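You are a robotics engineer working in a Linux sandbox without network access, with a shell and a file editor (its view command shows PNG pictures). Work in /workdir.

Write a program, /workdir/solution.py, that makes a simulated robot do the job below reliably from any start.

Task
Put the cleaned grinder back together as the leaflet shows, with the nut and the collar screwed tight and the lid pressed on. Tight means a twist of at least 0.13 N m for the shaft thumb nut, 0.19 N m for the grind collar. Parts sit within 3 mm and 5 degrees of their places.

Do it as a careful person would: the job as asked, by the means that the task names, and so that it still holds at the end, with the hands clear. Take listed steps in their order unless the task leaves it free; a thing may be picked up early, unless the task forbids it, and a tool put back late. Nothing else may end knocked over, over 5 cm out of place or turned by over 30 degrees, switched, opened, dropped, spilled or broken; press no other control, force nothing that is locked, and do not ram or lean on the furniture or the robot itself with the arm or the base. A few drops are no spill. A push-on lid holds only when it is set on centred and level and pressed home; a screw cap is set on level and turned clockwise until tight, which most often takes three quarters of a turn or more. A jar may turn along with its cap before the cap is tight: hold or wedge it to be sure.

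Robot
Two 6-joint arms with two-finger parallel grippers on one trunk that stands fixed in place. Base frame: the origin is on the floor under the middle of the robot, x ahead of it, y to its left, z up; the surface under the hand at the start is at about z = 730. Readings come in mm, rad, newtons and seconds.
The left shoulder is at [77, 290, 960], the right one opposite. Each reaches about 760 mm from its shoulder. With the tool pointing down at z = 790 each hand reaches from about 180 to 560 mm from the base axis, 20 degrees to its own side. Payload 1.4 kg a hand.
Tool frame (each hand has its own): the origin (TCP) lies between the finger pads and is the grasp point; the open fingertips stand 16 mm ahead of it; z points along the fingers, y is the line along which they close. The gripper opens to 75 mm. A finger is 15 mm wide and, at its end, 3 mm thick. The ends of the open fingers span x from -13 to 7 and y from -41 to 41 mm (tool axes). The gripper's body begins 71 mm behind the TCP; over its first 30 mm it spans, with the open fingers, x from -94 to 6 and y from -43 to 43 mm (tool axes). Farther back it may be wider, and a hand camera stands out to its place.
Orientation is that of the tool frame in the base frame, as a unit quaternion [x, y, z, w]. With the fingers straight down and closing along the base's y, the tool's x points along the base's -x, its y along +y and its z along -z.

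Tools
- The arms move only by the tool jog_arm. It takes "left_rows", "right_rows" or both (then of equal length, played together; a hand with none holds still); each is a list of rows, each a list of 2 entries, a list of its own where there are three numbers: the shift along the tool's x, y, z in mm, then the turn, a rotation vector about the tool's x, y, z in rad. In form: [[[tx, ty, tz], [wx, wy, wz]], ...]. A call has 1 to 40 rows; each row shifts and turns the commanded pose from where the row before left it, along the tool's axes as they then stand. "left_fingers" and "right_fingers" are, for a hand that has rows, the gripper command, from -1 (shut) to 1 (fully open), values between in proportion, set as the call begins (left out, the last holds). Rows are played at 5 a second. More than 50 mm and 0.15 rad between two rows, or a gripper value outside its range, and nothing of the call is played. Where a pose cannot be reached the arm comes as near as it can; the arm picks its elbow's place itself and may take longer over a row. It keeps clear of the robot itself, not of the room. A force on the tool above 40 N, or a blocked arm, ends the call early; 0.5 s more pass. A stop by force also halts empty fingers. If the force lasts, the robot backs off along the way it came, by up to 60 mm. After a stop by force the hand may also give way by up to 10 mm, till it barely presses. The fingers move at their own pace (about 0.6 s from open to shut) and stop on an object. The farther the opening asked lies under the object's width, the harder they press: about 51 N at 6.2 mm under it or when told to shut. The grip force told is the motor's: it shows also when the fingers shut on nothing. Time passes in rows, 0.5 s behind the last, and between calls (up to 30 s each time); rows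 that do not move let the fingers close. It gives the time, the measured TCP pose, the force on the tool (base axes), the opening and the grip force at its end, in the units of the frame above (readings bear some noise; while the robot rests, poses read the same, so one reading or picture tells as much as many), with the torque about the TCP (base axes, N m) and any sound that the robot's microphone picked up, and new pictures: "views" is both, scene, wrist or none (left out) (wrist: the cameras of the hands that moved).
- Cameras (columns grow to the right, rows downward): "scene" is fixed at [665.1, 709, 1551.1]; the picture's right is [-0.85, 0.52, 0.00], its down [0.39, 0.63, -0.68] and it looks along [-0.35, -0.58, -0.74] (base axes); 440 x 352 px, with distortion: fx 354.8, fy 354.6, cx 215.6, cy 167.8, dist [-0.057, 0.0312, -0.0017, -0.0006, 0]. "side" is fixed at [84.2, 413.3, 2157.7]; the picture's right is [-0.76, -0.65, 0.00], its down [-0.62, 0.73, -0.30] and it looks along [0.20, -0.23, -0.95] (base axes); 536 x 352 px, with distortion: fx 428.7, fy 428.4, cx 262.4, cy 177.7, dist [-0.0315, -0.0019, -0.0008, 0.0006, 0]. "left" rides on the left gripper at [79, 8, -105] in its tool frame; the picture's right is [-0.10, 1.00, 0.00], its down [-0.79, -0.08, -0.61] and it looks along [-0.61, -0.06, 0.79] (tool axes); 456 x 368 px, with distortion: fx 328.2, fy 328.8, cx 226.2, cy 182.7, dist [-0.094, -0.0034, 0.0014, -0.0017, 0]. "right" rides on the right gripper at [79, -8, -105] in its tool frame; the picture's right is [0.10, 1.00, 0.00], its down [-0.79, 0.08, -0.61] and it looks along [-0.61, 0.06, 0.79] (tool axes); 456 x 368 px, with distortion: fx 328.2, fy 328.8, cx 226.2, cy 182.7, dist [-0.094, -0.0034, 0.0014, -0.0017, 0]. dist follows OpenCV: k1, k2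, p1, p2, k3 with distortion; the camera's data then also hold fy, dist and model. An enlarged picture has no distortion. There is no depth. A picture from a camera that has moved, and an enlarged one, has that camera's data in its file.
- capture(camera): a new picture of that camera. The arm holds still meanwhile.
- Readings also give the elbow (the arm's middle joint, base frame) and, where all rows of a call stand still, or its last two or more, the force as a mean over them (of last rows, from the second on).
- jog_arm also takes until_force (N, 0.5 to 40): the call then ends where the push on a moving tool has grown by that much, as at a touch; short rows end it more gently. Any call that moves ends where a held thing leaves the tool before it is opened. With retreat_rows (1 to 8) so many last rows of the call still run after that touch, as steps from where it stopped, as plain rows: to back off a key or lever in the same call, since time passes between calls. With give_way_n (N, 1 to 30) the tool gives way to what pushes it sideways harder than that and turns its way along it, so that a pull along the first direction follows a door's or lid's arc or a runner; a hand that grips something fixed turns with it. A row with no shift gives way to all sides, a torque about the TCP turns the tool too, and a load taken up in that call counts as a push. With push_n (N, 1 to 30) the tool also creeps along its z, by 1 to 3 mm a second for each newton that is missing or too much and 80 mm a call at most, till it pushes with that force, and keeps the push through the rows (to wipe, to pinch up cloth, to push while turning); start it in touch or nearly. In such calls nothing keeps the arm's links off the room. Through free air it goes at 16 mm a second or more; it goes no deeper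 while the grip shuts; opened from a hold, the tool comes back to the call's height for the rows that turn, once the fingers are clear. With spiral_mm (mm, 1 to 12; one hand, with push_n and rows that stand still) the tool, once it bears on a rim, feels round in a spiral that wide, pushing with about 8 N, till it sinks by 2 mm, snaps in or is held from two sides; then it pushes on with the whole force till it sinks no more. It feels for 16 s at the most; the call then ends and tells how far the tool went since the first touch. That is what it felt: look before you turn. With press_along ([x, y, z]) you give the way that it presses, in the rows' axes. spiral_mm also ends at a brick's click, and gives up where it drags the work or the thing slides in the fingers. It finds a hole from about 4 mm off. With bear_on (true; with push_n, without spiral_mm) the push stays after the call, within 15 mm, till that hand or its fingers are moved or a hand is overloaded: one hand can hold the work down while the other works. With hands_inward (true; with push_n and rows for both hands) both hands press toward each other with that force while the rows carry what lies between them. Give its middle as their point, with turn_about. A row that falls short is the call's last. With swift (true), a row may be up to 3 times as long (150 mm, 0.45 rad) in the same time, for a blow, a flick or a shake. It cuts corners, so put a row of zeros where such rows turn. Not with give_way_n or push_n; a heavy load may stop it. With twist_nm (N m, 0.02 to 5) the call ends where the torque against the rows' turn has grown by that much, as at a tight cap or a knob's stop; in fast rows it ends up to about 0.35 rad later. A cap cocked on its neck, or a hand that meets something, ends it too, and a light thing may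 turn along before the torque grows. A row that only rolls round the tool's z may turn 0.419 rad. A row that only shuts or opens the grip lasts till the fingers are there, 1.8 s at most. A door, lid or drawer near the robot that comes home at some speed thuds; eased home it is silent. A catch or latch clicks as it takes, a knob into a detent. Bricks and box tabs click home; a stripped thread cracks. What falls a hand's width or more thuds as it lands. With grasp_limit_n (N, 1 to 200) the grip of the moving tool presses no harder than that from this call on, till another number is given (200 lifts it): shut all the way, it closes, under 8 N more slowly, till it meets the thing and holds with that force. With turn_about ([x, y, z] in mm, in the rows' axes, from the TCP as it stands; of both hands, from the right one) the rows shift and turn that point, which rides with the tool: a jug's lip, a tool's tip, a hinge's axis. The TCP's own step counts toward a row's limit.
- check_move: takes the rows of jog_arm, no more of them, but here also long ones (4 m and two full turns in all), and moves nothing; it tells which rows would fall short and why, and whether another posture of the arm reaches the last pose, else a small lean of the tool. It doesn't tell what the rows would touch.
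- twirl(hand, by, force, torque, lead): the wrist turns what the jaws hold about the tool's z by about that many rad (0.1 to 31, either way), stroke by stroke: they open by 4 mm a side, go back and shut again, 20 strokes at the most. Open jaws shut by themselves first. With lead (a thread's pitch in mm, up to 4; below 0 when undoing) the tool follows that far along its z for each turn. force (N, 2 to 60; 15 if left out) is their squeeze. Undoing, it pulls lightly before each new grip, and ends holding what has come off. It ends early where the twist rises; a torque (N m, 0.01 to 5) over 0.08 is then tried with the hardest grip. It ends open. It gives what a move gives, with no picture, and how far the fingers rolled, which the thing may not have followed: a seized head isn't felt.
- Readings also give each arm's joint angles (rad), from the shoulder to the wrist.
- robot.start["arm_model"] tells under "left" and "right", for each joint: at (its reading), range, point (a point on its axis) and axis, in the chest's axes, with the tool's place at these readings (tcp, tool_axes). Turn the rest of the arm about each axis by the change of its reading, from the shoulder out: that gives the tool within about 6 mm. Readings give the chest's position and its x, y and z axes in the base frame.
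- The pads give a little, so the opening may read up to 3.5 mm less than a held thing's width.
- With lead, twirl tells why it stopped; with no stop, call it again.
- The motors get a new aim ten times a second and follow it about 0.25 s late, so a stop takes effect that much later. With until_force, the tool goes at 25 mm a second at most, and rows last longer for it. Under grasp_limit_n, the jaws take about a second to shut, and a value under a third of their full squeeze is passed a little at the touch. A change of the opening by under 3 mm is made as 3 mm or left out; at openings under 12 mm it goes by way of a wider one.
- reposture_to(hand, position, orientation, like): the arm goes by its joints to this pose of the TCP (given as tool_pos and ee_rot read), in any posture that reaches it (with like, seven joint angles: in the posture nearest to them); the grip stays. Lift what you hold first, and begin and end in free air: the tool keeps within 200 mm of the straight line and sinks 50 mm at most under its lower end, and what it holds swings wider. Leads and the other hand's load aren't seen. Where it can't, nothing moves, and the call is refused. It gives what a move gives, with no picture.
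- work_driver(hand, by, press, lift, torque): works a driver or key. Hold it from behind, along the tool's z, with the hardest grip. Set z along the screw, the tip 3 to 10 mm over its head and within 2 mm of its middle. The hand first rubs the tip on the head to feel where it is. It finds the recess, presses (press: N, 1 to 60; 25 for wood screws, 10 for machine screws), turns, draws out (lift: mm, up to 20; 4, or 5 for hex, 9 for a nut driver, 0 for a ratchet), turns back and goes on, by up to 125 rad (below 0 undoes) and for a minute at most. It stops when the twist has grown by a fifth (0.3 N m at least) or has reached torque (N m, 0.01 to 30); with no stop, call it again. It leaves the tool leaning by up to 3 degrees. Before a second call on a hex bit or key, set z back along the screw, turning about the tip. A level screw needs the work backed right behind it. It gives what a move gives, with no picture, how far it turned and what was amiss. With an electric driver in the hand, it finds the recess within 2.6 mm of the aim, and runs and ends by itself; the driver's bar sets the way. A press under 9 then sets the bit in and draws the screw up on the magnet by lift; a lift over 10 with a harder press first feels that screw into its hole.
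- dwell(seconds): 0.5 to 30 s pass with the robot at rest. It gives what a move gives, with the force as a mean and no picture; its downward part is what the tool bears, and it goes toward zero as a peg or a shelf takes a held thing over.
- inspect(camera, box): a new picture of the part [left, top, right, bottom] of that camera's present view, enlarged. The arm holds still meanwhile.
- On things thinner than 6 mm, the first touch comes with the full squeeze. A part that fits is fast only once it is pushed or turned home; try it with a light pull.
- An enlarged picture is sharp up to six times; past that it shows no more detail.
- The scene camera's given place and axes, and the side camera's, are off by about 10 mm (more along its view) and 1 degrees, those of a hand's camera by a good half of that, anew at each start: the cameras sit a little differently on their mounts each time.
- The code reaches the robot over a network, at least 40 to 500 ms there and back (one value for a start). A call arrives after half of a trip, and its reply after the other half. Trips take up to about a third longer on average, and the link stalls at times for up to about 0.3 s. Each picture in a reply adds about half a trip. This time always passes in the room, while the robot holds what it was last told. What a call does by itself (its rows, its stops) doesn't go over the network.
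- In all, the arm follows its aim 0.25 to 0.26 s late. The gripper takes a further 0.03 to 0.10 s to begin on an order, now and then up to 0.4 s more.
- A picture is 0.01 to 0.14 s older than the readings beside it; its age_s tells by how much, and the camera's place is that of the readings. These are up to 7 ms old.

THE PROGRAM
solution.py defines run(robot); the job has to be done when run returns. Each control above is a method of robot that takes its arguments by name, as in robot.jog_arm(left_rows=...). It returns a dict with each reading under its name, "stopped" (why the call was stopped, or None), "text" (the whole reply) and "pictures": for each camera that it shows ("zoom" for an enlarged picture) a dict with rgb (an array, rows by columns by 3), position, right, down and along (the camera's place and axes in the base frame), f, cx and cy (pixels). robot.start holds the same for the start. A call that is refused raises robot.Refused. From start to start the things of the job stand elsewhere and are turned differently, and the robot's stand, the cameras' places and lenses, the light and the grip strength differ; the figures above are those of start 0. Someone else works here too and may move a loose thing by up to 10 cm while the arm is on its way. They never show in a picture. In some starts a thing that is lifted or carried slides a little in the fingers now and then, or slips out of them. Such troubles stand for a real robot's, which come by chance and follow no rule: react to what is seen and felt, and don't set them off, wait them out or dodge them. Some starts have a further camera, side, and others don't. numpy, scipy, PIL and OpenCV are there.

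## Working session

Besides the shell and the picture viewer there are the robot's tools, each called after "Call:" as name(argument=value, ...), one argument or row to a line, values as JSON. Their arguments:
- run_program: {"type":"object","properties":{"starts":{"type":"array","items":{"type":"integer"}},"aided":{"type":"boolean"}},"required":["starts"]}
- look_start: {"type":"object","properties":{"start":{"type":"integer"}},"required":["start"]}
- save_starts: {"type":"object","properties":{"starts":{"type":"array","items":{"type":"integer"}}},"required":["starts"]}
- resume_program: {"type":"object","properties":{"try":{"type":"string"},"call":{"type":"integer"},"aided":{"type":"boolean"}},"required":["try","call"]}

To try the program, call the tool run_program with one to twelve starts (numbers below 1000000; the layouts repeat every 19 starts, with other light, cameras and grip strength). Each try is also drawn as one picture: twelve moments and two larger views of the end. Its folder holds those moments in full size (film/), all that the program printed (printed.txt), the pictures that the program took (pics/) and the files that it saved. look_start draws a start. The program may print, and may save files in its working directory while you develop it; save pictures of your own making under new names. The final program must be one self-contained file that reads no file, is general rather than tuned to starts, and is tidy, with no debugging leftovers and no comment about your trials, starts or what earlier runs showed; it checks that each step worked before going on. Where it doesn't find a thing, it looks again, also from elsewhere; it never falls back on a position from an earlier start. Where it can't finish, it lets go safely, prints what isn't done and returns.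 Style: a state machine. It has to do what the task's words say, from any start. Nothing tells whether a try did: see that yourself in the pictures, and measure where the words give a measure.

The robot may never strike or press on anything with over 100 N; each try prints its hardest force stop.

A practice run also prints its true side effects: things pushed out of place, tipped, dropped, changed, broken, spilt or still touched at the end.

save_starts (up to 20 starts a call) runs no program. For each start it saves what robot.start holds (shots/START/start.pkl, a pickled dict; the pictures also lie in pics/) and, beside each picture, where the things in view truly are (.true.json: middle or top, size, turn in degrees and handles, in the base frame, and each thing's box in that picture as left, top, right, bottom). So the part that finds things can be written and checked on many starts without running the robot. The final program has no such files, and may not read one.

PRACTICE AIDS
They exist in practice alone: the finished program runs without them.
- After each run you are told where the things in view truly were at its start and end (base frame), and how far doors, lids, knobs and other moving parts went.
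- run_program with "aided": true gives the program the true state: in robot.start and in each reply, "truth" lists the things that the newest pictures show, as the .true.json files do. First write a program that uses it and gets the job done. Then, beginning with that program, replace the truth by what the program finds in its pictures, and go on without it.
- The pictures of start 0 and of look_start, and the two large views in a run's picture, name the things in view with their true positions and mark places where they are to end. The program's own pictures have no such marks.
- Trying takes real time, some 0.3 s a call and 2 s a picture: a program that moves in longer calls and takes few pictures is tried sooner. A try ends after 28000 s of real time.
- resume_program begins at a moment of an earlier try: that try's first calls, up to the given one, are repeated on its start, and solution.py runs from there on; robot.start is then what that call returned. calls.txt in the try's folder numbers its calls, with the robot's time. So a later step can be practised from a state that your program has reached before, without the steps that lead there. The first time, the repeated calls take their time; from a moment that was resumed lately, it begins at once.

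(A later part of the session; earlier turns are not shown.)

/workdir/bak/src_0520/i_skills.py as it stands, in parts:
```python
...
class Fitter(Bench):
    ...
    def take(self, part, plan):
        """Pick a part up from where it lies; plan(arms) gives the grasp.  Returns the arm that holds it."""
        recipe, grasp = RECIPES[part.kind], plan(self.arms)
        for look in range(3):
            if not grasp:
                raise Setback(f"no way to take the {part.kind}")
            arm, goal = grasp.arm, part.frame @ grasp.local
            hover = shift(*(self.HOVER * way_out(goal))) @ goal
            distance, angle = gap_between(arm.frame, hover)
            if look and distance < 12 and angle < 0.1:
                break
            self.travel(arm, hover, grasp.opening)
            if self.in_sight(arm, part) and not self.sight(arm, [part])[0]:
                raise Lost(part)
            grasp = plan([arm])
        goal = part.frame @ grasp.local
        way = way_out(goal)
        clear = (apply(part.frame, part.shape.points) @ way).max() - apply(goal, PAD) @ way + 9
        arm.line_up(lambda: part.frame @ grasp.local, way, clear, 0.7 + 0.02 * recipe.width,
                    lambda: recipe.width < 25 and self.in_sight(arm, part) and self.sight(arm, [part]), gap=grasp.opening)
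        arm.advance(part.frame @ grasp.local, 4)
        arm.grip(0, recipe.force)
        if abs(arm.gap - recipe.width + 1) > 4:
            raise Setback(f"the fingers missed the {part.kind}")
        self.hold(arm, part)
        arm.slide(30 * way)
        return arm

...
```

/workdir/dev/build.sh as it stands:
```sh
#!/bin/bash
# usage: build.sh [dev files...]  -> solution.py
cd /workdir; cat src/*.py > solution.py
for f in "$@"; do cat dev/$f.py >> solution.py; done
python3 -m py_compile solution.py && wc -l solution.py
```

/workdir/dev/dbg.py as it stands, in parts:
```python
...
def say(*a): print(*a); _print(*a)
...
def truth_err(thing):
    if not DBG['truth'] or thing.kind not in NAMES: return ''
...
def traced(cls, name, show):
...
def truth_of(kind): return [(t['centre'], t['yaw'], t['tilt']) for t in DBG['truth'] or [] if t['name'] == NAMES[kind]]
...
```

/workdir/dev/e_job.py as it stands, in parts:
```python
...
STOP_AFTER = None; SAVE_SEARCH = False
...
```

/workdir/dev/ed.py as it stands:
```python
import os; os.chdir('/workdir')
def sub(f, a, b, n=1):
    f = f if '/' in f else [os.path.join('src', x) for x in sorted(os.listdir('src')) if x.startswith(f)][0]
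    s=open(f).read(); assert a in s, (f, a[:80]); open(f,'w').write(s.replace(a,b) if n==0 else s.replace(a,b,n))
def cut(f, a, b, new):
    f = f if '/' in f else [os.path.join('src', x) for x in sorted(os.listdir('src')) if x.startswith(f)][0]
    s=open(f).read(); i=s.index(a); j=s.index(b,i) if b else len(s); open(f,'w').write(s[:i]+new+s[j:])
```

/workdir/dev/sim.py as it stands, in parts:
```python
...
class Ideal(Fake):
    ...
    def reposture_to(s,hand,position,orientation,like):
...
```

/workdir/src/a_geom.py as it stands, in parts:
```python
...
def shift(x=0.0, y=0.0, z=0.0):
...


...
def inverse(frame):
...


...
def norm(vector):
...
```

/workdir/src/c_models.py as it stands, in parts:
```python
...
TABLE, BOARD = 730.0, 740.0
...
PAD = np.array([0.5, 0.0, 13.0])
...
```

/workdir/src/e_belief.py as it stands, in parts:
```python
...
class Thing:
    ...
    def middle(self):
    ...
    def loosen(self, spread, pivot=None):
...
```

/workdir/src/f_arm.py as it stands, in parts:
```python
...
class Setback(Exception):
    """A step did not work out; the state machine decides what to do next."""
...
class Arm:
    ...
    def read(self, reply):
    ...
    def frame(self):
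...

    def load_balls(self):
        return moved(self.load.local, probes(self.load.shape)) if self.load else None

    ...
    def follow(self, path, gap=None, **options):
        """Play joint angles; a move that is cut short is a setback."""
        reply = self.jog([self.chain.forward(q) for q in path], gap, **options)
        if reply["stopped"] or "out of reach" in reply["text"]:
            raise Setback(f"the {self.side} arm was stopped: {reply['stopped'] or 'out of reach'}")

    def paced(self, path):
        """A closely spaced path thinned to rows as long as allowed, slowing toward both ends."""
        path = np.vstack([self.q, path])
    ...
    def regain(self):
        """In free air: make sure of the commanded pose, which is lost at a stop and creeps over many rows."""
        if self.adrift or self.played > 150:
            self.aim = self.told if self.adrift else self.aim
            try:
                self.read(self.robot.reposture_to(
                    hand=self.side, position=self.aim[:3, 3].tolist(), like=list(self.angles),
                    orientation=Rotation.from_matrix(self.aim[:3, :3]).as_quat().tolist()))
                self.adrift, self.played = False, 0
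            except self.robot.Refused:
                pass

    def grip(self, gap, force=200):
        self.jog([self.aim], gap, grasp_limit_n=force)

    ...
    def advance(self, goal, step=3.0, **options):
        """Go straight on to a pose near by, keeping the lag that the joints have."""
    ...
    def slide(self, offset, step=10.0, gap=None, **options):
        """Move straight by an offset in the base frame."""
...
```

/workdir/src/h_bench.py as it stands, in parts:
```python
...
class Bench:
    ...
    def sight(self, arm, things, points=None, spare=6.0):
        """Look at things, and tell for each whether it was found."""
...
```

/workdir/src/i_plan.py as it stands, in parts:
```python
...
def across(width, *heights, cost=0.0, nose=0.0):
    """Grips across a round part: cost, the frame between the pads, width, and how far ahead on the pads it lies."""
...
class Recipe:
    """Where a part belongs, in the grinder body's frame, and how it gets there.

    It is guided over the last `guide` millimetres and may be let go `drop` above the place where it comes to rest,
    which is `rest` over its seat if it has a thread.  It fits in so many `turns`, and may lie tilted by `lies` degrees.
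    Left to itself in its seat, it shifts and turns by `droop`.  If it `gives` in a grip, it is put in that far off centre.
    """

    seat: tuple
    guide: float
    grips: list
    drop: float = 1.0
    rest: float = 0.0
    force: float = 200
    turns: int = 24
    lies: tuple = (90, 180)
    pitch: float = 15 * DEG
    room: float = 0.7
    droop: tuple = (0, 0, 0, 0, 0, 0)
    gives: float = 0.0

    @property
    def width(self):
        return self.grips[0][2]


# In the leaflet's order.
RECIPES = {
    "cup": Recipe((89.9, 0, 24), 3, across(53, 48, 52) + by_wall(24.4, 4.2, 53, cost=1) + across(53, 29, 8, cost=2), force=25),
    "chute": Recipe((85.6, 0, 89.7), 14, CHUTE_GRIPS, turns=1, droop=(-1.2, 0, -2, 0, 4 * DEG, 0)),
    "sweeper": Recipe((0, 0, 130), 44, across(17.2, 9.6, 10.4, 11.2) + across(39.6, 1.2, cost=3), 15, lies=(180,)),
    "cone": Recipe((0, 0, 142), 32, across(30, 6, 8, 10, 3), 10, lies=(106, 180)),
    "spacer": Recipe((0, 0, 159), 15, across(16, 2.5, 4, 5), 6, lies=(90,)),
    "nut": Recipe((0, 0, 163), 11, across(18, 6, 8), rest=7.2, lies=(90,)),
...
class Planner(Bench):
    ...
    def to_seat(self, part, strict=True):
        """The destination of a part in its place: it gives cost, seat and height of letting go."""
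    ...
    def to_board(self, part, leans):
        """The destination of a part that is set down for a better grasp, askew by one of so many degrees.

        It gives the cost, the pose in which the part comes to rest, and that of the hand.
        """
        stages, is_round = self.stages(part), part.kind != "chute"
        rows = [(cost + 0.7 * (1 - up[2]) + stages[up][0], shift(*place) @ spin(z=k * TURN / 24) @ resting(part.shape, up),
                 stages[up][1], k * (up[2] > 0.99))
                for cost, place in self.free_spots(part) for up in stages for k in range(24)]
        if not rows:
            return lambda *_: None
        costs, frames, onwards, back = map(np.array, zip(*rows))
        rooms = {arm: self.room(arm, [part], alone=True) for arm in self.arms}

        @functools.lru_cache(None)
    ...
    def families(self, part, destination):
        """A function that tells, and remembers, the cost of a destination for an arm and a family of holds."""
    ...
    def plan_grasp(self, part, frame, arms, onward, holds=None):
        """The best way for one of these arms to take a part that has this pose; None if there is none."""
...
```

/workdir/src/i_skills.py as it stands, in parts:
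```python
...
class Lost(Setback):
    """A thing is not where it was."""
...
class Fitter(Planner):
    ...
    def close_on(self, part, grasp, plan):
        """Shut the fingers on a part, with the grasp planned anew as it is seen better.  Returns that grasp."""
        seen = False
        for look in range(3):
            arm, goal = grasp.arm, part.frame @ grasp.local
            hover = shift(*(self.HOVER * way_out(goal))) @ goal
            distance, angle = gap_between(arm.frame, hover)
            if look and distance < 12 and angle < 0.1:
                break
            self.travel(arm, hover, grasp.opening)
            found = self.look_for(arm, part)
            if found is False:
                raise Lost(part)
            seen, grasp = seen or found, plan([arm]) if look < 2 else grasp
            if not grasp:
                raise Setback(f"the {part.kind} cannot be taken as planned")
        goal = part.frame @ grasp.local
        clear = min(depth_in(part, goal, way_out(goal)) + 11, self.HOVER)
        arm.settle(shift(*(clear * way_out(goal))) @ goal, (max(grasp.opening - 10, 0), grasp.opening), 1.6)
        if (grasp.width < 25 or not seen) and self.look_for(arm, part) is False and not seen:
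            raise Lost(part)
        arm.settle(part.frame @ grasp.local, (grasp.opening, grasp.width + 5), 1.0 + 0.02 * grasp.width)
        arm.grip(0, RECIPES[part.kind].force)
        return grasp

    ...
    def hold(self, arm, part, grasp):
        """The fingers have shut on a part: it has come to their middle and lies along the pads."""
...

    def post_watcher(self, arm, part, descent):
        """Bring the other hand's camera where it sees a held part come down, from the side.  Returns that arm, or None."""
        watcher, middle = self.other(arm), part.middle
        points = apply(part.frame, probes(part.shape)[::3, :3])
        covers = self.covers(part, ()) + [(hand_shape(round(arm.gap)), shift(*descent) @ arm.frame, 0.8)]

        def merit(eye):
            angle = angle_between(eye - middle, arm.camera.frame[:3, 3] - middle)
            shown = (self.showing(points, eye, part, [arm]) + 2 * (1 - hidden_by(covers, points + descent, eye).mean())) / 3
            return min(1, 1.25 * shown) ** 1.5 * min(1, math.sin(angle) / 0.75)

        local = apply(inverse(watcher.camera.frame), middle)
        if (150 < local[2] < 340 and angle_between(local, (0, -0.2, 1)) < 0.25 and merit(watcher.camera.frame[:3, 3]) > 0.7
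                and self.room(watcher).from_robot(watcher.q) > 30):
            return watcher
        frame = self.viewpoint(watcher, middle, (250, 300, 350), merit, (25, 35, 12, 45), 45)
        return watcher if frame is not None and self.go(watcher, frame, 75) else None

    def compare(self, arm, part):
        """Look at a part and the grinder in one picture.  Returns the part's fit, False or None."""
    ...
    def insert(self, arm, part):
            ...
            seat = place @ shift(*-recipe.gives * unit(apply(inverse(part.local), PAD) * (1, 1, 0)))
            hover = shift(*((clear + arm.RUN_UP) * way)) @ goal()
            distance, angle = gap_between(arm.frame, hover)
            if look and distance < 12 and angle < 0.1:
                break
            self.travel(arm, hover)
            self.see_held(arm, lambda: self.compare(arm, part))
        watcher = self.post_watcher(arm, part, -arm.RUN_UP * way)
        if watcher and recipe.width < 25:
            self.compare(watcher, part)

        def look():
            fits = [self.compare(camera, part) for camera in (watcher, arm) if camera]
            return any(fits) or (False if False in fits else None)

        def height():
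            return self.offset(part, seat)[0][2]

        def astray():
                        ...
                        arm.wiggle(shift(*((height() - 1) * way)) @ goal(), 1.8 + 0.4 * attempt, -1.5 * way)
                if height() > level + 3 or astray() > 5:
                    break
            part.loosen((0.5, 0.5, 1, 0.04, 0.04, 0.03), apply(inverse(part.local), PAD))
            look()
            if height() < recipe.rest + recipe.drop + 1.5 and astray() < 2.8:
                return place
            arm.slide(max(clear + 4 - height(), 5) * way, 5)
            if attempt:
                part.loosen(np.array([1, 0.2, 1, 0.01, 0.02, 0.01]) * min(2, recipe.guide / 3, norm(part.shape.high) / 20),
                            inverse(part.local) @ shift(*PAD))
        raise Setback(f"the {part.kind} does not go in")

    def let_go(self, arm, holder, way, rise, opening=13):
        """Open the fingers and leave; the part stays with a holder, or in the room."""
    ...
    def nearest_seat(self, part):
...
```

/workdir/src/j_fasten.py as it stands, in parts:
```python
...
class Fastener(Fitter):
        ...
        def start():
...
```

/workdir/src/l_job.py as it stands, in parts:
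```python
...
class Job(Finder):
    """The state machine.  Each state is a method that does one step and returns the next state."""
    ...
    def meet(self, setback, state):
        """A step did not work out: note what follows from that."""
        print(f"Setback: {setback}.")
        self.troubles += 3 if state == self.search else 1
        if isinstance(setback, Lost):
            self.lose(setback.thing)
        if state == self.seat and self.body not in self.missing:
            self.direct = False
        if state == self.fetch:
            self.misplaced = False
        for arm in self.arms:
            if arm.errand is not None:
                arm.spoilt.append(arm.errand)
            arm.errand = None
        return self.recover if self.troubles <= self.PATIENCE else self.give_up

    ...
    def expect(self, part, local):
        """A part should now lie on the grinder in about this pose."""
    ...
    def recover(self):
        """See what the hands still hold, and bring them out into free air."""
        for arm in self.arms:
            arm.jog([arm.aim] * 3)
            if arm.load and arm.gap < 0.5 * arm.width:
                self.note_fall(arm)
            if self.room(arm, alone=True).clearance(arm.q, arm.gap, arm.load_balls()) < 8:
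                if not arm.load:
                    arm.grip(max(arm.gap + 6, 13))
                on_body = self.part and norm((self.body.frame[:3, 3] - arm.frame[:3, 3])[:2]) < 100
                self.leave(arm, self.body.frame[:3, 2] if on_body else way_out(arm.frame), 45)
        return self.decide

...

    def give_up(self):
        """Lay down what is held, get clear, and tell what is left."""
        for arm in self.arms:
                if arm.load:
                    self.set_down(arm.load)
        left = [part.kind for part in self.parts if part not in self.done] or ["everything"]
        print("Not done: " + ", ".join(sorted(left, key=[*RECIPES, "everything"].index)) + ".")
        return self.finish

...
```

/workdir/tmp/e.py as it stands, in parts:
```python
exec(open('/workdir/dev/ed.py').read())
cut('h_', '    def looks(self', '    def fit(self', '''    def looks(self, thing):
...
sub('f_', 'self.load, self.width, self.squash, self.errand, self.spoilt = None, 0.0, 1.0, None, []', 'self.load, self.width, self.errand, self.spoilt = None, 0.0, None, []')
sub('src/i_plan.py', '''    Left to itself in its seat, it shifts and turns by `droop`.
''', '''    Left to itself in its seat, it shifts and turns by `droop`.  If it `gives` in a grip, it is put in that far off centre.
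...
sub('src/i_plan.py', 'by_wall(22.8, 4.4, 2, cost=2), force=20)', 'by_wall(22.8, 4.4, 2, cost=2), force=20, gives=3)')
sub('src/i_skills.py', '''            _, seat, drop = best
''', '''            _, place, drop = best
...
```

```bash
cd /workdir; cat > tmp/e1.py <<'EOF'
exec(open('/workdir/dev/ed.py').read())
cut('f_', '            try:\n                self.read(self.robot.reposture_to(', '    def grip(self', '''            try:
                reply = self.robot.reposture_to(hand=self.side, position=self.aim[:3, 3].tolist(), like=list(self.angles),
                                                orientation=Rotation.from_matrix(self.aim[:3, :3]).as_quat().tolist())
            except self.robot.Refused:
                return
            self.read(reply)
            self.adrift, self.played = bool(reply["stopped"]), 0
            if self.adrift:
                self.aim = self.told
                raise Setback(f"the {self.side} arm was stopped: {reply['stopped']}")

''')
sub('f_', '''            raise Setback(f"the {self.side} arm was stopped: {reply['stopped'] or 'out of reach'}")
''', '''            raise Setback(f"the {self.side} arm was stopped: {reply['stopped'] or 'out of reach'}")
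        if self.dropped:
            raise Setback(f"the {self.load.kind} has left the fingers")
''')
sub('f_', '''    def load_balls(self):''', '''    @property
    def dropped(self):
        return self.load and self.gap < 0.5 * self.width

    def load_balls(self):''')
sub('l_', 'if arm.load and arm.gap < 0.5 * arm.width:', 'if arm.dropped:')
sub('l_', '''            raise Setback(f"no way to take the {part.kind}")''', '''            raise Lost(part)''')
sub('l_', '''        if state == self.seat and''', '''        if state == self.search and self.missing == [self.part]:
            self.recall(self.part)
        if state == self.seat and''')
sub('l_', '''    def give_up(self):''', '''    def recall(self, part):
        """A part that went missing at the grinder and is nowhere on the table may lie on the grinder after all."""
        if norm((part.middle - self.body.frame[:3, 3])[:2]) < 110 and part.middle[2] > BOARD + 40:
            self.missing, self.unknown, self.misplaced = [], 0, False
            self.things.append(part)
            self.expect(part, self.nearest_seat(part) @ shift(z=RECIPES[part.kind].rest))

    def give_up(self):''')
sub('src/i_plan.py', 'across(16, 2.5, 4, 5), 6', 'across(16, 2.5, 4, 5, 5.6), 6')
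sub('src/i_plan.py', 'cost + 0.7 * (1 - up[2]) + stages', 'cost + (4 if is_round else 0.7) * (1 - up[2]) + stages')
sub('src/i_skills.py', '''    def post_watcher(''', '''    def reconcile(self, part, arms):
        """Seek a held part afresh with both cameras, led by the one that has missed it.  Tells whether both find it."""
        kept = part.anchor, self.belief.mean.copy(), self.belief.cov.copy()
        part.loosen((3, 0.5, 3, 0.06, 0.22, 0.06), inverse(part.local) @ shift(*PAD))
        agreed = all(self.sight(arm, [part])[0] for arm in arms)
        if not agreed:
            part.anchor, self.belief.mean, self.belief.cov = kept
        return agreed

    def post_watcher(''')
sub('src/i_skills.py', '''        if watcher and recipe.width < 25:
            self.compare(watcher, part)
''', '''        if watcher and recipe.width < 25 and self.compare(watcher, part) is False:
            self.reconcile(part, (watcher, arm))
''')
sub('src/i_skills.py', '''            if attempt:
                part.loosen(np''', '''            if watcher and self.compare(watcher, part) is False:
                self.reconcile(part, (watcher, arm))
            elif attempt:
                part.loosen(np''')
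sub('src/i_skills.py', '''  Tells whether both find it."""''', '''  The old pose stands unless both find it."""''')
sub('src/i_skills.py', '''        agreed = all(self.sight(arm, [part])[0] for arm in arms)
        if not agreed:
            part.anchor, self.belief.mean, self.belief.cov = kept
        return agreed
''', '''        if not all(self.sight(arm, [part])[0] for arm in arms):
            part.anchor, self.belief.mean, self.belief.cov = kept
''')
EOF
python3 tmp/e1.py; export OMP_NUM_THREADS=1 OPENBLAS_NUM_THREADS=1; dev/build.sh; python3 dev/lint.py; cat dev/sim.py | head -60; for k in spacer nut spring sweeper guard cone chute; do echo $k ok $(cat runs/04[02]_*/dbg.txt | grep -c "pic[0-9]* . $k 0") fail $(cat runs/04[02]_*/dbg.txt | grep -c "pic[0-9]* . $k FAIL"); done; grep CHECKPOINT runs/042_start18/dbg.txt
```

```text
2932 solution.py
unused local side in hand_shape
unused local z in hand_shape
unused local y in hand_balls
unused local centres in weights
unused local marks in paced
unused local place in free
unused local inward in raised
unused local stiffness in fit
unused local view in sight
unused local yaws in __init__
unused local pitches in __init__
unused local grip in __init__
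unused local width in __init__
unused local others in seats
unused local first in seats
unused local askew in stages
unused local stages in to_board
unused local around in best_views
stored never loaded set()
unknown attrs set()
longest line 144
# ideal kinematic robot with no pictures, for exercising code paths
exec(open('/workdir/dev/ol.py').read())
import traceback
class Ideal(Fake):
    def __init__(s,b): s.b=b; s.n=0; s.width=None
    def reply(s,arm,T,gap):
        q=arm.chain.solve(T); ang=np.zeros(7); ang[Chain.JOINTS]=q if q is not None else arm.q
        return {'stopped':None,'text':'',arm.side+'_ee_rot':Rotation.from_matrix(T[:3,:3]).as_quat(),arm.side+'_tool_pos':T[:3,3],arm.side+'_joint angles':ang.tolist(),arm.side+'_finger_gap':gap,arm.side+'_contact_force':[0,0,getattr(s,'fz',0)]}
    def jog_arm(s,**k):
        s.n+=1; arm=s.b.arms['right_rows' in k]; T=arm.aim
        for a,w in k[arm.side+'_rows']: T=T@twist(np.r_[a,w])
        gap=arm.gap
        if arm.side+'_fingers' in k:
            gap=37.5*(1+k[arm.side+'_fingers'])
            if gap<0.1 and 'grasp_limit_n' in k and s.width: gap=s.width
        return s.reply(arm,T,gap)
    def reposture_to(s,hand,position,orientation,like):
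        arm=s.b.arms[hand=='right']; return s.reply(arm,pose(Rotation.from_quat(orientation).as_matrix(),position),arm.gap)
def ideal(path):
    b=restore(path); r=Ideal(b); b.robot=r
    for a in b.arms: a.robot=r; a.squash=1.0; a.force=np.zeros(3); a.spoilt=[]
    return b
Bench.sight=lambda s,arm,things,*a,**k:[True]*len(things)
_co=Fitter.close_on
def co(s,part,grasp,plan):
    def p(arms):
        g=plan(arms)
        if g: s.robot.width=g.width-1
        return g
    g=_co(s,part,grasp,p); print('   grasp',g.arm.side,'cost %.1f width %.1f'%(g.cost,g.width),'pad',apply(g.local,PAD),'pitch %.0f'%(angle_between((part.frame@g.local)[:3,2],-UP)/DEG)); return g
Fitter.close_on=co
def step(b,n=9,until=('check',)):
    st=b.decide; print({k:v[0] for k,v in b.stages(b.part).items()})
    for i in range(n*2):
        t=time.process_time(); name=st.__name__
        if name in until: break
        try: st=st()
        except Exception as e: print('EXC',name,e); print(''.join(traceback.format_tb(e.__traceback__)[-3:])); return
        if name!='decide': print(name,'%.1fs'%(time.process_time()-t),'direct',b.direct,'at',b.part.middle,'up',b.part.frame[2,:3],'calls',b.robot.n,flush=True)
spacer ok 207 fail 20
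nut ok 335 fail 0
spring ok 427 fail 40
sweeper ok 163 fail 5
guard ok 118 fail 3
cone ok 143 fail 1
chute ok 261 fail 1
CHECKPOINT 0 call 74
CHECKPOINT 1 call 103
CHECKPOINT 2 call 166
CHECKPOINT 3 call 201
CHECKPOINT 4 call 259
```

```bash
cd /workdir; cp dev/x.py dev/x_pull.py; cat > dev/x.py <<'EOF'

LIMIT = 6500; STOP_AFTER = None; SAVE_SEARCH = False
traced(Fitter, 'reconcile', lambda s, r, t, part, arms: truth_err(part))
def pull(b):
    lid = next(p for p in b.parts if p.kind == 'lid'); way = b.body.frame[:3, 2]
    def peek(arm):
        b.compare(arm, lid); return truth_of('bellows')[0][0][2]
    onward = b.families(lid, b.to_seat(lid)); g = b.plan_grasp(lid, lid.frame, b.arms, onward)
    g = b.close_on(lid, g, lambda arms: b.plan_grasp(lid, lid.frame, arms, onward)); arm = g.arm; b.hold(arm, lid, g)
    z0 = peek(arm); start = arm.frame
    for k in range(3):
        arm.slide(2.5 * way); z1 = peek(arm)
        if arm.frame[2, 3] - start[2, 3] > 3: break
    say('PULL hand %.1f bellows %.1f' % (arm.frame[2, 3] - start[2, 3], z1 - z0))
    arm.advance(shift(z=-1) @ start); b.let_go(arm, b.body, way, 35)
_finish = Job.finish
def finish(self):
    if len(self.done) == len(self.parts):
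        try: pull(self)
        except Exception as e: say('pull failed', e)
    return _finish(self)
Job.finish = finish
EOF
dev/build.sh dbg e_common e_job x; cp -r src bak/src_2040
```

```text
3132 solution.py
```

Call:
run_program(
  starts=[0,1,7,8,10,12,17,18,15,21],
  aided=true,
)

```text
start 0: the program ran to its end; ended at 1337 s after 902 calls; force stops 0; side effects: none; picture: runs/048_start0/film.png
truly, at the start (base frame, mm): blue grinder body middle [488.0, 5.0, 827.0], turned 82.0 degrees; catch cup middle [401.0, 115.0, 769.0], turned -82.0 degrees; grinder chute middle [319.0, 210.0, 757.0], turned -172.0 degrees; brass sweeper middle [320.0, 375.0, 746.0], turned 147.0 degrees; cone burr middle [455.0, 465.0, 738.0], turned -162.0 degrees; white spacer middle [414.0, 368.0, 750.0], turned -89.0 degrees; carrier spring middle [436.0, 204.0, 747.0], turned 21.0 degrees; carrier spring middle [381.0, 213.0, 747.0], turned 127.0 degrees; carrier spring middle [420.0, 168.0, 747.0], turned 62.0 degrees; red burr carrier middle [509.0, 194.0, 752.0], turned -105.0 degrees; ring burr middle [599.0, 362.0, 750.0], turned 119.0 degrees; orange bean guard middle [535.0, -393.0, 755.0], turned -7.0 degrees; blue hopper middle [407.0, -345.0, 758.0], turned 101.0 degrees; rubber bellows middle [596.0, -112.0, 759.0], turned -8.0 degrees; shaft thumb nut middle [499.0, 344.0, 746.0], turned -7.0 degrees; grind collar middle [379.0, -141.0, 762.0], turned 137.0 degrees
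truly, at the end (base frame, mm): blue grinder body middle [487.0, 5.0, 827.0], turned 82.0 degrees; catch cup middle [537.0, -2.0, 793.0], turned -102.0 degrees; grinder chute middle [520.0, 0.0, 848.0], turned 82.0 degrees; brass sweeper middle [449.0, 10.0, 876.0], turned 127.0 degrees; cone burr middle [449.0, 10.0, 890.0], turned 142.0 degrees; white spacer middle [450.0, 11.0, 901.0], turned -145.0 degrees; carrier spring middle [471.0, 37.0, 877.0], turned -24.0 degrees; carrier spring middle [416.0, 15.0, 877.0], turned 38.0 degrees; carrier spring middle [463.0, -22.0, 877.0], turned 51.0 degrees; red burr carrier middle [451.0, 5.0, 888.0], turned -159.0 degrees; ring burr middle [450.0, 10.0, 894.0], turned 75.0 degrees; orange bean guard middle [449.0, 10.0, 924.0], turned 41.0 degrees; blue hopper middle [449.0, 10.0, 937.0], turned 138.0 degrees; rubber bellows middle [449.0, 10.0, 968.0], turned 11.0 degrees; shaft thumb nut middle [450.0, 10.0, 909.0], turned -66.0 degrees; grind collar middle [450.0, 10.0, 905.0], turned 151.0 degrees
! sweeper: the sweeper is not where it was [c148 t224 r371]
PULL hand 3.9 bellows 4.0
finish 16 [c901 t1334 r2290]
[c902 t1337 r2292]

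start 1: the program ran to its end; ended at 2514 s after 1478 calls; force stops 0; side effects: none; picture: runs/048_start1/film.png
truly, at the start (base frame, mm): blue grinder body middle [506.0, -80.0, 827.0], turned 85.0 degrees; catch cup middle [453.0, 53.0, 769.0], turned -115.0 degrees; grinder chute middle [649.0, 15.0, 757.0], turned -4.0 degrees; brass sweeper middle [427.0, 218.0, 746.0], turned -147.0 degrees; cone burr middle [379.0, 394.0, 738.0], turned -122.0 degrees; white spacer middle [477.0, 319.0, 750.0], turned -90.0 degrees; carrier spring middle [550.0, 28.0, 747.0], turned 59.0 degrees; carrier spring middle [520.0, 150.0, 747.0], turned 94.0 degrees; carrier spring middle [555.0, 172.0, 747.0], turned 82.0 degrees; red burr carrier middle [598.0, 114.0, 752.0], turned -90.0 degrees; ring burr middle [629.0, 206.0, 751.0], turned 149.0 degrees; orange bean guard middle [327.0, -365.0, 752.0], turned -28.0 degrees; blue hopper middle [496.0, -428.0, 758.0], turned 83.0 degrees; rubber bellows middle [639.0, -256.0, 759.0], turned -32.0 degrees; shaft thumb nut middle [537.0, 375.0, 736.0], turned -30.0 degrees; grind collar middle [498.0, -232.0, 762.0], turned 31.0 degrees
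truly, at the end (base frame, mm): blue grinder body middle [506.0, -79.0, 827.0], turned 85.0 degrees; catch cup middle [556.0, -84.0, 793.0], turned -132.0 degrees; grinder chute middle [539.0, -82.0, 848.0], turned 85.0 degrees; brass sweeper middle [468.0, -76.0, 876.0], turned -156.0 degrees; cone burr middle [468.0, -75.0, 890.0], turned -177.0 degrees; white spacer middle [469.0, -76.0, 901.0], turned -128.0 degrees; carrier spring middle [488.0, -48.0, 877.0], turned 45.0 degrees; carrier spring middle [433.0, -73.0, 877.0], turned 112.0 degrees; red burr carrier middle [469.0, -80.0, 888.0], turned -155.0 degrees; ring burr middle [467.0, -75.0, 894.0], turned 105.0 degrees; orange bean guard middle [468.0, -75.0, 923.0], turned 118.0 degrees; blue hopper middle [468.0, -76.0, 937.0], turned 132.0 degrees; rubber bellows middle [467.0, -76.0, 968.0], turned 19.0 degrees; shaft thumb nut middle [468.0, -76.0, 909.0], turned -176.0 degrees; grind collar middle [468.0, -76.0, 904.0], turned -135.0 degrees; walnut bellows lid middle [467.0, -76.0, 992.0], turned -170.0 degrees
! chute: no room to draw the chute away [c125 t204 r397]
! chute: the chute is not where it was [c141 t240 r453]
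! spring: the spring is not where it was [c545 t922 r1454]
! spring: the spring is not where it was [c564 t965 r1497]
! spring: the spring does not go in [c708 t1204 r2068]
! spring: the right arm was stopped: stopped in row 2 (right hand): the held thing left the tool; th [c731 t1242 r2101]
! spring: the spring does not go in [c978 t1712 r3097]
! ring: the left arm was stopped: stopped in row 6 (left hand): the held thing left the tool; the  [c1076 t1858 r3225]
! guard: the right arm was stopped: out of reach [c1291 t2248 r3923]
! bellows: the bellows is not where it was [c1366 t2357 r4067]
PULL hand 1.1 bellows 3.0
finish 16 [c1476 t2507 r4267]
[c1478 t2514 r4270]

start 7: the program ran to its end; ended at 1362 s after 952 calls; force stops 0; side effects: none; picture: runs/048_start7/film.png
truly, at the start (base frame, mm): blue grinder body middle [313.0, -20.0, 827.0], turned -91.0 degrees; catch cup middle [318.0, 86.0, 769.0], turned -47.0 degrees; grinder chute middle [207.0, 203.0, 757.0], turned 138.0 degrees; brass sweeper middle [211.0, 424.0, 736.0], turned 117.0 degrees; cone burr middle [363.0, 276.0, 748.0], turned -31.0 degrees; white spacer middle [325.0, 355.0, 750.0], turned -91.0 degrees; carrier spring middle [417.0, 77.0, 747.0], turned -23.0 degrees; carrier spring middle [279.0, 237.0, 747.0], turned 149.0 degrees; carrier spring middle [391.0, 110.0, 747.0], turned 26.0 degrees; red burr carrier middle [349.0, 179.0, 752.0], turned -88.0 degrees; ring burr middle [348.0, 426.0, 741.0], turned -57.0 degrees; orange bean guard middle [182.0, -314.0, 755.0], turned -90.0 degrees; blue hopper middle [266.0, -391.0, 758.0], turned 19.0 degrees; rubber bellows middle [420.0, -240.0, 759.0], turned -74.0 degrees; shaft thumb nut middle [422.0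, 291.0, 746.0], turned -173.0 degrees; grind collar middle [280.0, -165.0, 762.0], turned 176.0 degrees
truly, at the end (base frame, mm): blue grinder body middle [313.0, -19.0, 827.0], turned -91.0 degrees; catch cup middle [261.0, -18.0, 793.0], turned -105.0 degrees; grinder chute middle [280.0, -19.0, 848.0], turned -91.0 degrees; brass sweeper middle [351.0, -20.0, 876.0], turned 103.0 degrees; cone burr middle [351.0, -20.0, 890.0], turned -77.0 degrees; white spacer middle [351.0, -20.0, 901.0], turned -153.0 degrees; carrier spring middle [386.0, -21.0, 877.0], turned -109.0 degrees; carrier spring middle [332.0, -50.0, 877.0], turned 57.0 degrees; carrier spring middle [333.0, 10.0, 877.0], turned 14.0 degrees; red burr carrier middle [355.0, -20.0, 888.0], turned -92.0 degrees; ring burr middle [350.0, -20.0, 894.0], turned -161.0 degrees; orange bean guard middle [350.0, -21.0, 924.0], turned -165.0 degrees; blue hopper middle [350.0, -21.0, 937.0], turned 95.0 degrees; rubber bellows middle [349.0, -20.0, 968.0], turned -35.0 degrees; shaft thumb nut middle [351.0, -20.0, 909.0], turned 125.0 degrees; grind collar middle [351.0, -20.0, 905.0], turned 175.0 degrees
! spring: the spring is not where it was [c468 t701 r1164]
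PULL hand 2.5 bellows 4.0
finish 16 [c948 t1354 r2335]
[c952 t1362 r2340]

start 8: the program ran to its end; ended at 2301 s after 1845 calls; force stops 0; side effects: none; picture: runs/048_start8/film.png
truly, at the start (base frame, mm): blue grinder body middle [567.0, -31.0, 822.0], turned 8.0 degrees; catch cup middle [494.0, 117.0, 769.0], turned 87.0 degrees; grinder chute middle [226.0, 22.0, 755.0], turned 134.0 degrees; brass sweeper middle [231.0, 357.0, 743.0], turned -121.0 degrees; cone burr middle [439.0, 322.0, 748.0], turned -63.0 degrees; white spacer middle [380.0, 420.0, 750.0], turned -90.0 degrees; carrier spring middle [380.0, 173.0, 747.0], turned -120.0 degrees; carrier spring middle [319.0, 229.0, 747.0], turned 142.0 degrees; carrier spring middle [425.0, 198.0, 747.0], turned -99.0 degrees; red burr carrier middle [487.0, 234.0, 752.0], turned -84.0 degrees; ring burr middle [438.0, 490.0, 741.0], turned -110.0 degrees; orange bean guard middle [393.0, -228.0, 755.0], turned 13.0 degrees; blue hopper middle [241.0, -233.0, 758.0], turned -170.0 degrees; rubber bellows middle [409.0, -78.0, 759.0], turned -114.0 degrees; shaft thumb nut middle [244.0, 438.0, 746.0], turned -176.0 degrees; grind collar middle [306.0, -134.0, 762.0], turned -12.0 degrees
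truly, at the end (base frame, mm): blue grinder body middle [549.0, -26.0, 822.0], turned -8.0 degrees; catch cup middle [539.0, -76.0, 788.0], turned 74.0 degrees; grinder chute middle [548.0, -59.0, 843.0], turned -8.0 degrees; brass sweeper middle [560.0, 11.0, 871.0], turned -128.0 degrees; cone burr middle [562.0, 11.0, 885.0], turned -91.0 degrees; white spacer middle [564.0, 10.0, 895.0], turned -138.0 degrees; carrier spring middle [529.0, -3.0, 875.0], turned -163.0 degrees; carrier spring middle [565.0, 44.0, 871.0], turned 59.0 degrees; carrier spring middle [588.0, -11.0, 868.0], turned -106.0 degrees; red burr carrier middle [566.0, 7.0, 882.0], turned -125.0 degrees; ring burr middle [563.0, 10.0, 888.0], turned -176.0 degrees; orange bean guard middle [565.0, 10.0, 918.0], turned 44.0 degrees; blue hopper middle [567.0, 10.0, 931.0], turned -119.0 degrees; rubber bellows middle [374.0, -8.0, 759.0], turned -129.0 degrees; shaft thumb nut middle [564.0, 10.0, 903.0], turned 93.0 degrees; grind collar middle [563.0, 10.0, 899.0], turned 177.0 degrees
! carrier: the left arm was stopped: stopped in row 5 (left hand): the held thing left the tool; the  [c922 t1146 r2043]
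give_up 14 [c1844 t2297 r3966]
finish 14 [c1844 t2297 r3966]
[c1845 t2301 r3968]

start 10: the program ran to its end; ended at 618 s after 301 calls; force stops 0; side effects: none; picture: runs/048_start10/film.png
truly, at the start (base frame, mm): blue grinder body middle [477.0, -5.0, 827.0], turned -90.0 degrees; catch cup middle [447.0, 97.0, 769.0], turned 12.0 degrees; grinder chute middle [677.0, 65.0, 744.0], turned 138.0 degrees; brass sweeper middle [335.0, 370.0, 744.0], turned -123.0 degrees; cone burr middle [548.0, 441.0, 738.0], turned 43.0 degrees; white spacer middle [480.0, 370.0, 750.0], turned -90.0 degrees; carrier spring middle [467.0, 237.0, 747.0], turned 180.0 degrees; carrier spring middle [432.0, 213.0, 747.0], turned -41.0 degrees; carrier spring middle [505.0, 198.0, 747.0], turned 170.0 degrees; red burr carrier middle [575.0, 115.0, 752.0], turned 21.0 degrees; ring burr middle [348.0, 451.0, 741.0], turned -147.0 degrees; orange bean guard middle [331.0, -258.0, 752.0], turned 163.0 degrees; blue hopper middle [636.0, -331.0, 758.0], turned 169.0 degrees; rubber bellows middle [670.0, -220.0, 757.0], turned 101.0 degrees; shaft thumb nut middle [553.0, 374.0, 746.0], turned 9.0 degrees; grind collar middle [415.0, -155.0, 762.0], turned -90.0 degrees
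truly, at the end (base frame, mm): blue grinder body middle [477.0, -5.0, 827.0], turned -90.0 degrees; catch cup middle [425.0, -5.0, 793.0], turned 49.0 degrees; grinder chute middle [690.0, 53.0, 741.0], turned 2.0 degrees; brass sweeper middle [335.0, 370.0, 744.0], turned -123.0 degrees; cone burr middle [548.0, 441.0, 738.0], turned 43.0 degrees; white spacer middle [480.0, 370.0, 750.0], turned -90.0 degrees; carrier spring middle [467.0, 237.0, 747.0], turned 180.0 degrees; carrier spring middle [432.0, 213.0, 747.0], turned -41.0 degrees; carrier spring middle [505.0, 198.0, 747.0], turned 170.0 degrees; red burr carrier middle [575.0, 115.0, 752.0], turned 21.0 degrees; ring burr middle [348.0, 451.0, 741.0], turned -147.0 degrees; orange bean guard middle [331.0, -258.0, 752.0], turned 163.0 degrees; blue hopper middle [636.0, -331.0, 758.0], turned 169.0 degrees; rubber bellows middle [670.0, -220.0, 757.0], turned 101.0 degrees; shaft thumb nut middle [553.0, 374.0, 746.0], turned 9.0 degrees; grind collar middle [415.0, -155.0, 762.0], turned -90.0 degrees
! chute: the chute is not where it was [c166 t234 r449]
! chute: the chute is not where it was [c194 t269 r483]
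! chute: the chute is not where it was [c208 t292 r535]
! chute: the chute is not where it was [c220 t327 r593]
! chute: the chute is not where it was [c237 t388 r677]
! chute: the chute is not where it was [c249 t420 r727]
! chute: the chute is not where it was [c261 t463 r791]
! chute: the chute is not where it was [c273 t507 r852]
! chute: the chute is not where it was [c286 t552 r908]
! chute: the chute is not where it was [c298 t590 r960]
give_up 1 [c298 t590 r960]
finish 1 [c298 t590 r960]
[c301 t618 r974]

start 12: the program ran to its end; ended at 1602 s after 1034 calls; force stops 0; side effects: none; picture: runs/048_start12/film.png
truly, at the start (base frame, mm): blue grinder body middle [282.0, -138.0, 827.0], turned 86.0 degrees; catch cup middle [332.0, 129.0, 769.0], turned 171.0 degrees; grinder chute middle [178.0, -26.0, 741.0], turned -30.0 degrees; brass sweeper middle [426.0, 234.0, 746.0], turned 159.0 degrees; cone burr middle [337.0, 191.0, 748.0], turned -176.0 degrees; white spacer middle [336.0, 267.0, 750.0], turned -90.0 degrees; carrier spring middle [306.0, 38.0, 747.0], turned 119.0 degrees; carrier spring middle [408.0, -20.0, 747.0], turned -32.0 degrees; carrier spring middle [294.0, 76.0, 747.0], turned 162.0 degrees; red burr carrier middle [452.0, 78.0, 752.0], turned -54.0 degrees; ring burr middle [381.0, 323.0, 748.0], turned 98.0 degrees; orange bean guard middle [186.0, -364.0, 752.0], turned 139.0 degrees; blue hopper middle [314.0, -540.0, 755.0], turned -31.0 degrees; rubber bellows middle [486.0, -256.0, 759.0], turned 64.0 degrees; shaft thumb nut middle [200.0, 197.0, 746.0], turned 97.0 degrees; grind collar middle [272.0, -258.0, 762.0], turned -90.0 degrees
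truly, at the end (base frame, mm): blue grinder body middle [282.0, -138.0, 827.0], turned 86.0 degrees; catch cup middle [332.0, -140.0, 793.0], turned 136.0 degrees; grinder chute middle [314.0, -140.0, 848.0], turned 86.0 degrees; brass sweeper middle [243.0, -136.0, 876.0], turned 116.0 degrees; cone burr middle [243.0, -135.0, 890.0], turned 145.0 degrees; white spacer middle [244.0, -135.0, 901.0], turned -157.0 degrees; carrier spring middle [263.0, -106.0, 877.0], turned 130.0 degrees; carrier spring middle [259.0, -167.0, 877.0], turned -5.0 degrees; carrier spring middle [210.0, -133.0, 877.0], turned 127.0 degrees; red burr carrier middle [246.0, -131.0, 888.0], turned -34.0 degrees; ring burr middle [243.0, -135.0, 894.0], turned 16.0 degrees; orange bean guard middle [243.0, -135.0, 923.0], turned -74.0 degrees; blue hopper middle [243.0, -136.0, 937.0], turned 58.0 degrees; rubber bellows middle [243.0, -136.0, 968.0], turned 109.0 degrees; shaft thumb nut middle [244.0, -135.0, 909.0], turned 136.0 degrees; grind collar middle [244.0, -135.0, 904.0], turned 126.0 degrees
! chute: the right arm was stopped: stopped in row 5 (right hand): the held thing left the tool; th [c125 t236 r518]
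! hopper: the hopper is not where it was [c914 t1461 r2612]
PULL hand 1.0 bellows 1.0
finish 16 [c1032 t1595 r2878]
[c1034 t1602 r2882]

start 17: the program ran to its end; ended at 1706 s after 1281 calls; force stops 1, the hardest at 41 N; side effects: none; picture: runs/048_start17/film.png
truly, at the start (base frame, mm): blue grinder body middle [488.0, -37.0, 827.0], turned -122.0 degrees; catch cup middle [322.0, 85.0, 769.0], turned 72.0 degrees; grinder chute middle [218.0, 66.0, 755.0], turned 37.0 degrees; brass sweeper middle [241.0, 283.0, 746.0], turned 46.0 degrees; cone burr middle [273.0, 431.0, 744.0], turned 136.0 degrees; white spacer middle [370.0, 374.0, 750.0], turned -90.0 degrees; carrier spring middle [478.0, 98.0, 747.0], turned 102.0 degrees; carrier spring middle [449.0, 69.0, 747.0], turned 99.0 degrees; carrier spring middle [331.0, 203.0, 747.0], turned -156.0 degrees; red burr carrier middle [492.0, 170.0, 752.0], turned -90.0 degrees; ring burr middle [512.0, 259.0, 751.0], turned 165.0 degrees; orange bean guard middle [322.0, -285.0, 755.0], turned 116.0 degrees; blue hopper middle [416.0, -393.0, 758.0], turned -117.0 degrees; rubber bellows middle [417.0, -227.0, 759.0], turned -111.0 degrees; shaft thumb nut middle [429.0, 342.0, 746.0], turned -120.0 degrees; grind collar middle [309.0, -152.0, 762.0], turned -90.0 degrees
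truly, at the end (base frame, mm): blue grinder body middle [488.0, -38.0, 827.0], turned -123.0 degrees; catch cup middle [441.0, -12.0, 797.0], turned 77.0 degrees; grinder chute middle [463.0, -18.0, 850.0], turned -123.0 degrees; brass sweeper middle [526.0, -55.0, 873.0], turned -18.0 degrees; cone burr middle [528.0, -53.0, 887.0], turned 7.0 degrees; white spacer middle [529.0, -53.0, 898.0], turned -141.0 degrees; carrier spring middle [496.0, -71.0, 879.0], turned 86.0 degrees; carrier spring middle [555.0, -74.0, 872.0], turned 92.0 degrees; carrier spring middle [528.0, -20.0, 871.0], turned -157.0 degrees; red burr carrier middle [532.0, -56.0, 884.0], turned -121.0 degrees; ring burr middle [529.0, -52.0, 890.0], turned 130.0 degrees; orange bean guard middle [532.0, -51.0, 920.0], turned 107.0 degrees; blue hopper middle [533.0, -51.0, 933.0], turned -79.0 degrees; rubber bellows middle [537.0, -50.0, 964.0], turned -97.0 degrees; shaft thumb nut middle [530.0, -53.0, 905.0], turned 172.0 degrees; grind collar middle [529.0, -53.0, 901.0], turned 93.0 degrees
! spring: the spring cannot be seated as it is held [c741 t915 r1568]
! spring: the left arm cannot reach there [c797 t990 r1652]
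PULL hand -0.1 bellows 0.0
finish 16 [c1279 t1699 r3249]
[c1281 t1706 r3252]

start 18: the program ran to its end; ended at 1775 s after 1060 calls; force stops 0; side effects: none; picture: runs/048_start18/film.png
truly, at the start (base frame, mm): blue grinder body middle [377.0, -5.0, 827.0], turned -90.0 degrees; catch cup middle [314.0, 145.0, 769.0], turned 92.0 degrees; grinder chute middle [295.0, 231.0, 757.0], turned -6.0 degrees; brass sweeper middle [366.0, 495.0, 736.0], turned -62.0 degrees; cone burr middle [228.0, 294.0, 744.0], turned 107.0 degrees; white spacer middle [380.0, 370.0, 750.0], turned -90.0 degrees; carrier spring middle [387.0, 260.0, 747.0], turned -58.0 degrees; carrier spring middle [414.0, 128.0, 747.0], turned -78.0 degrees; carrier spring middle [485.0, 99.0, 747.0], turned 159.0 degrees; red burr carrier middle [486.0, 198.0, 752.0], turned 162.0 degrees; ring burr middle [439.0, 425.0, 748.0], turned 91.0 degrees; orange bean guard middle [247.0, -428.0, 751.0], turned -97.0 degrees; blue hopper middle [226.0, -281.0, 754.0], turned 116.0 degrees; rubber bellows middle [516.0, -181.0, 759.0], turned -25.0 degrees; shaft thumb nut middle [293.0, 509.0, 736.0], turned 131.0 degrees; grind collar middle [315.0, -155.0, 762.0], turned -90.0 degrees
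truly, at the end (base frame, mm): blue grinder body middle [378.0, -5.0, 827.0], turned -90.0 degrees; catch cup middle [326.0, -5.0, 793.0], turned 148.0 degrees; grinder chute middle [345.0, -5.0, 848.0], turned -90.0 degrees; brass sweeper middle [416.0, -5.0, 876.0], turned -121.0 degrees; white spacer middle [416.0, -5.0, 901.0], turned -153.0 degrees; carrier spring middle [398.0, -34.0, 877.0], turned -83.0 degrees; carrier spring middle [398.0, 26.0, 877.0], turned -92.0 degrees; carrier spring middle [450.0, -5.0, 877.0], turned 72.0 degrees; red burr carrier middle [413.0, -9.0, 888.0], turned 150.0 degrees; ring burr middle [415.0, -4.0, 894.0], turned -36.0 degrees; orange bean guard middle [415.0, -5.0, 923.0], turned 43.0 degrees; blue hopper middle [415.0, -5.0, 937.0], turned 39.0 degrees; rubber bellows middle [415.0, -4.0, 968.0], turned 0.0 degrees; shaft thumb nut middle [416.0, -5.0, 909.0], turned 24.0 degrees; grind collar middle [416.0, -5.0, 904.0], turned 113.0 degrees; walnut bellows lid middle [415.0, -4.0, 992.0], turned 107.0 degrees
! cup: the cup does not go in [c173 t292 r568]
! carrier: the left arm was stopped: stopped in row 4 (left hand): the held thing left the tool; the  [c666 t1151 r1826]
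PULL hand 2.7 bellows 4.0
finish 16 [c1059 t1771 r3005]
[c1060 t1775 r3006]

start 15: the program ran to its end; ended at 1422 s after 919 calls; force stops 0; side effects: none; picture: runs/048_start15/film.png
truly, at the start (base frame, mm): blue grinder body middle [434.0, 98.0, 827.0], turned -89.0 degrees; catch cup middle [359.0, 355.0, 769.0], turned -44.0 degrees; grinder chute middle [299.0, 52.0, 750.0], turned -84.0 degrees; brass sweeper middle [285.0, 439.0, 744.0], turned -174.0 degrees; cone burr middle [275.0, 355.0, 738.0], turned 60.0 degrees; white spacer middle [429.0, 473.0, 750.0], turned -89.0 degrees; carrier spring middle [496.0, 268.0, 747.0], turned 79.0 degrees; carrier spring middle [481.0, 215.0, 747.0], turned -180.0 degrees; carrier spring middle [479.0, 190.0, 747.0], turned -32.0 degrees; red burr carrier middle [390.0, 227.0, 752.0], turned -24.0 degrees; ring burr middle [497.0, 431.0, 751.0], turned 117.0 degrees; orange bean guard middle [516.0, -300.0, 755.0], turned -75.0 degrees; blue hopper middle [320.0, -244.0, 758.0], turned 104.0 degrees; rubber bellows middle [571.0, -100.0, 759.0], turned 13.0 degrees; shaft thumb nut middle [347.0, 499.0, 746.0], turned 65.0 degrees; grind collar middle [410.0, -90.0, 762.0], turned -3.0 degrees
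truly, at the end (base frame, mm): blue grinder body middle [434.0, 97.0, 827.0], turned -89.0 degrees; catch cup middle [382.0, 96.0, 793.0], turned 160.0 degrees; grinder chute middle [401.0, 96.0, 848.0], turned -89.0 degrees; brass sweeper middle [471.0, 99.0, 876.0], turned 47.0 degrees; cone burr middle [471.0, 99.0, 890.0], turned -74.0 degrees; white spacer middle [472.0, 99.0, 901.0], turned -157.0 degrees; carrier spring middle [454.0, 128.0, 877.0], turned 104.0 degrees; carrier spring middle [456.0, 67.0, 877.0], turned 158.0 degrees; carrier spring middle [506.0, 99.0, 877.0], turned -120.0 degrees; red burr carrier middle [477.0, 98.0, 888.0], turned -87.0 degrees; ring burr middle [471.0, 99.0, 894.0], turned 62.0 degrees; orange bean guard middle [472.0, 99.0, 923.0], turned -51.0 degrees; blue hopper middle [471.0, 98.0, 937.0], turned 146.0 degrees; rubber bellows middle [470.0, 98.0, 968.0], turned 16.0 degrees; shaft thumb nut middle [472.0, 98.0, 909.0], turned -14.0 degrees; grind collar middle [472.0, 98.0, 904.0], turned -154.0 degrees
! guard: the guard is not where it was [c715 t1122 r1984]
PULL hand 5.4 bellows 6.0
finish 16 [c917 t1415 r2492]
[c919 t1422 r2497]

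start 21: the program ran to its end; ended at 1714 s after 1092 calls; force stops 0; side effects: none; picture: runs/048_start21/film.png
truly, at the start (base frame, mm): blue grinder body middle [336.0, -18.0, 822.0], turned -105.0 degrees; catch cup middle [499.0, 49.0, 769.0], turned -75.0 degrees; grinder chute middle [257.0, 111.0, 741.0], turned -151.0 degrees; brass sweeper middle [609.0, 326.0, 746.0], turned 51.0 degrees; cone burr middle [598.0, 236.0, 748.0], turned -168.0 degrees; white spacer middle [430.0, 370.0, 750.0], turned -90.0 degrees; carrier spring middle [426.0, 240.0, 747.0], turned 47.0 degrees; carrier spring middle [488.0, 166.0, 747.0], turned -54.0 degrees; carrier spring middle [435.0, 164.0, 747.0], turned -15.0 degrees; red burr carrier middle [550.0, 165.0, 752.0], turned -90.0 degrees; ring burr middle [482.0, 381.0, 751.0], turned 176.0 degrees; orange bean guard middle [603.0, -283.0, 755.0], turned -24.0 degrees; blue hopper middle [324.0, -309.0, 758.0], turned -168.0 degrees; rubber bellows middle [479.0, -175.0, 759.0], turned 61.0 degrees; shaft thumb nut middle [547.0, 401.0, 746.0], turned -128.0 degrees; grind collar middle [365.0, -155.0, 762.0], turned -90.0 degrees
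truly, at the end (base frame, mm): blue grinder body middle [335.0, -18.0, 822.0], turned -105.0 degrees; catch cup middle [288.0, -5.0, 785.0], turned -48.0 degrees; grinder chute middle [302.0, -8.0, 841.0], turned -105.0 degrees; brass sweeper middle [369.0, -27.0, 874.0], turned -1.0 degrees; cone burr middle [367.0, -27.0, 888.0], turned 148.0 degrees; white spacer middle [367.0, -27.0, 898.0], turned -152.0 degrees; carrier spring middle [401.0, -36.0, 877.0], turned -82.0 degrees; carrier spring middle [359.0, 7.0, 873.0], turned -63.0 degrees; carrier spring middle [344.0, -51.0, 873.0], turned -27.0 degrees; red burr carrier middle [372.0, -28.0, 886.0], turned -106.0 degrees; ring burr middle [366.0, -27.0, 892.0], turned 127.0 degrees; orange bean guard middle [365.0, -25.0, 921.0], turned 20.0 degrees; blue hopper middle [364.0, -26.0, 935.0], turned -162.0 degrees; rubber bellows middle [362.0, -26.0, 966.0], turned 88.0 degrees; shaft thumb nut middle [366.0, -26.0, 906.0], turned 151.0 degrees; grind collar middle [367.0, -26.0, 903.0], turned -76.0 degrees
! spring: the spring does not go in [c579 t964 r1883]
! spring: the spring is not where it was [c667 t1091 r2056]
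! hopper: the right arm was stopped: stopped in row 5 (right hand): the held thing left the tool; th [c927 t1468 r2805]
PULL hand 3.2 bellows 4.0
finish 16 [c1091 t1711 r3370]
[c1092 t1714 r3371]
```

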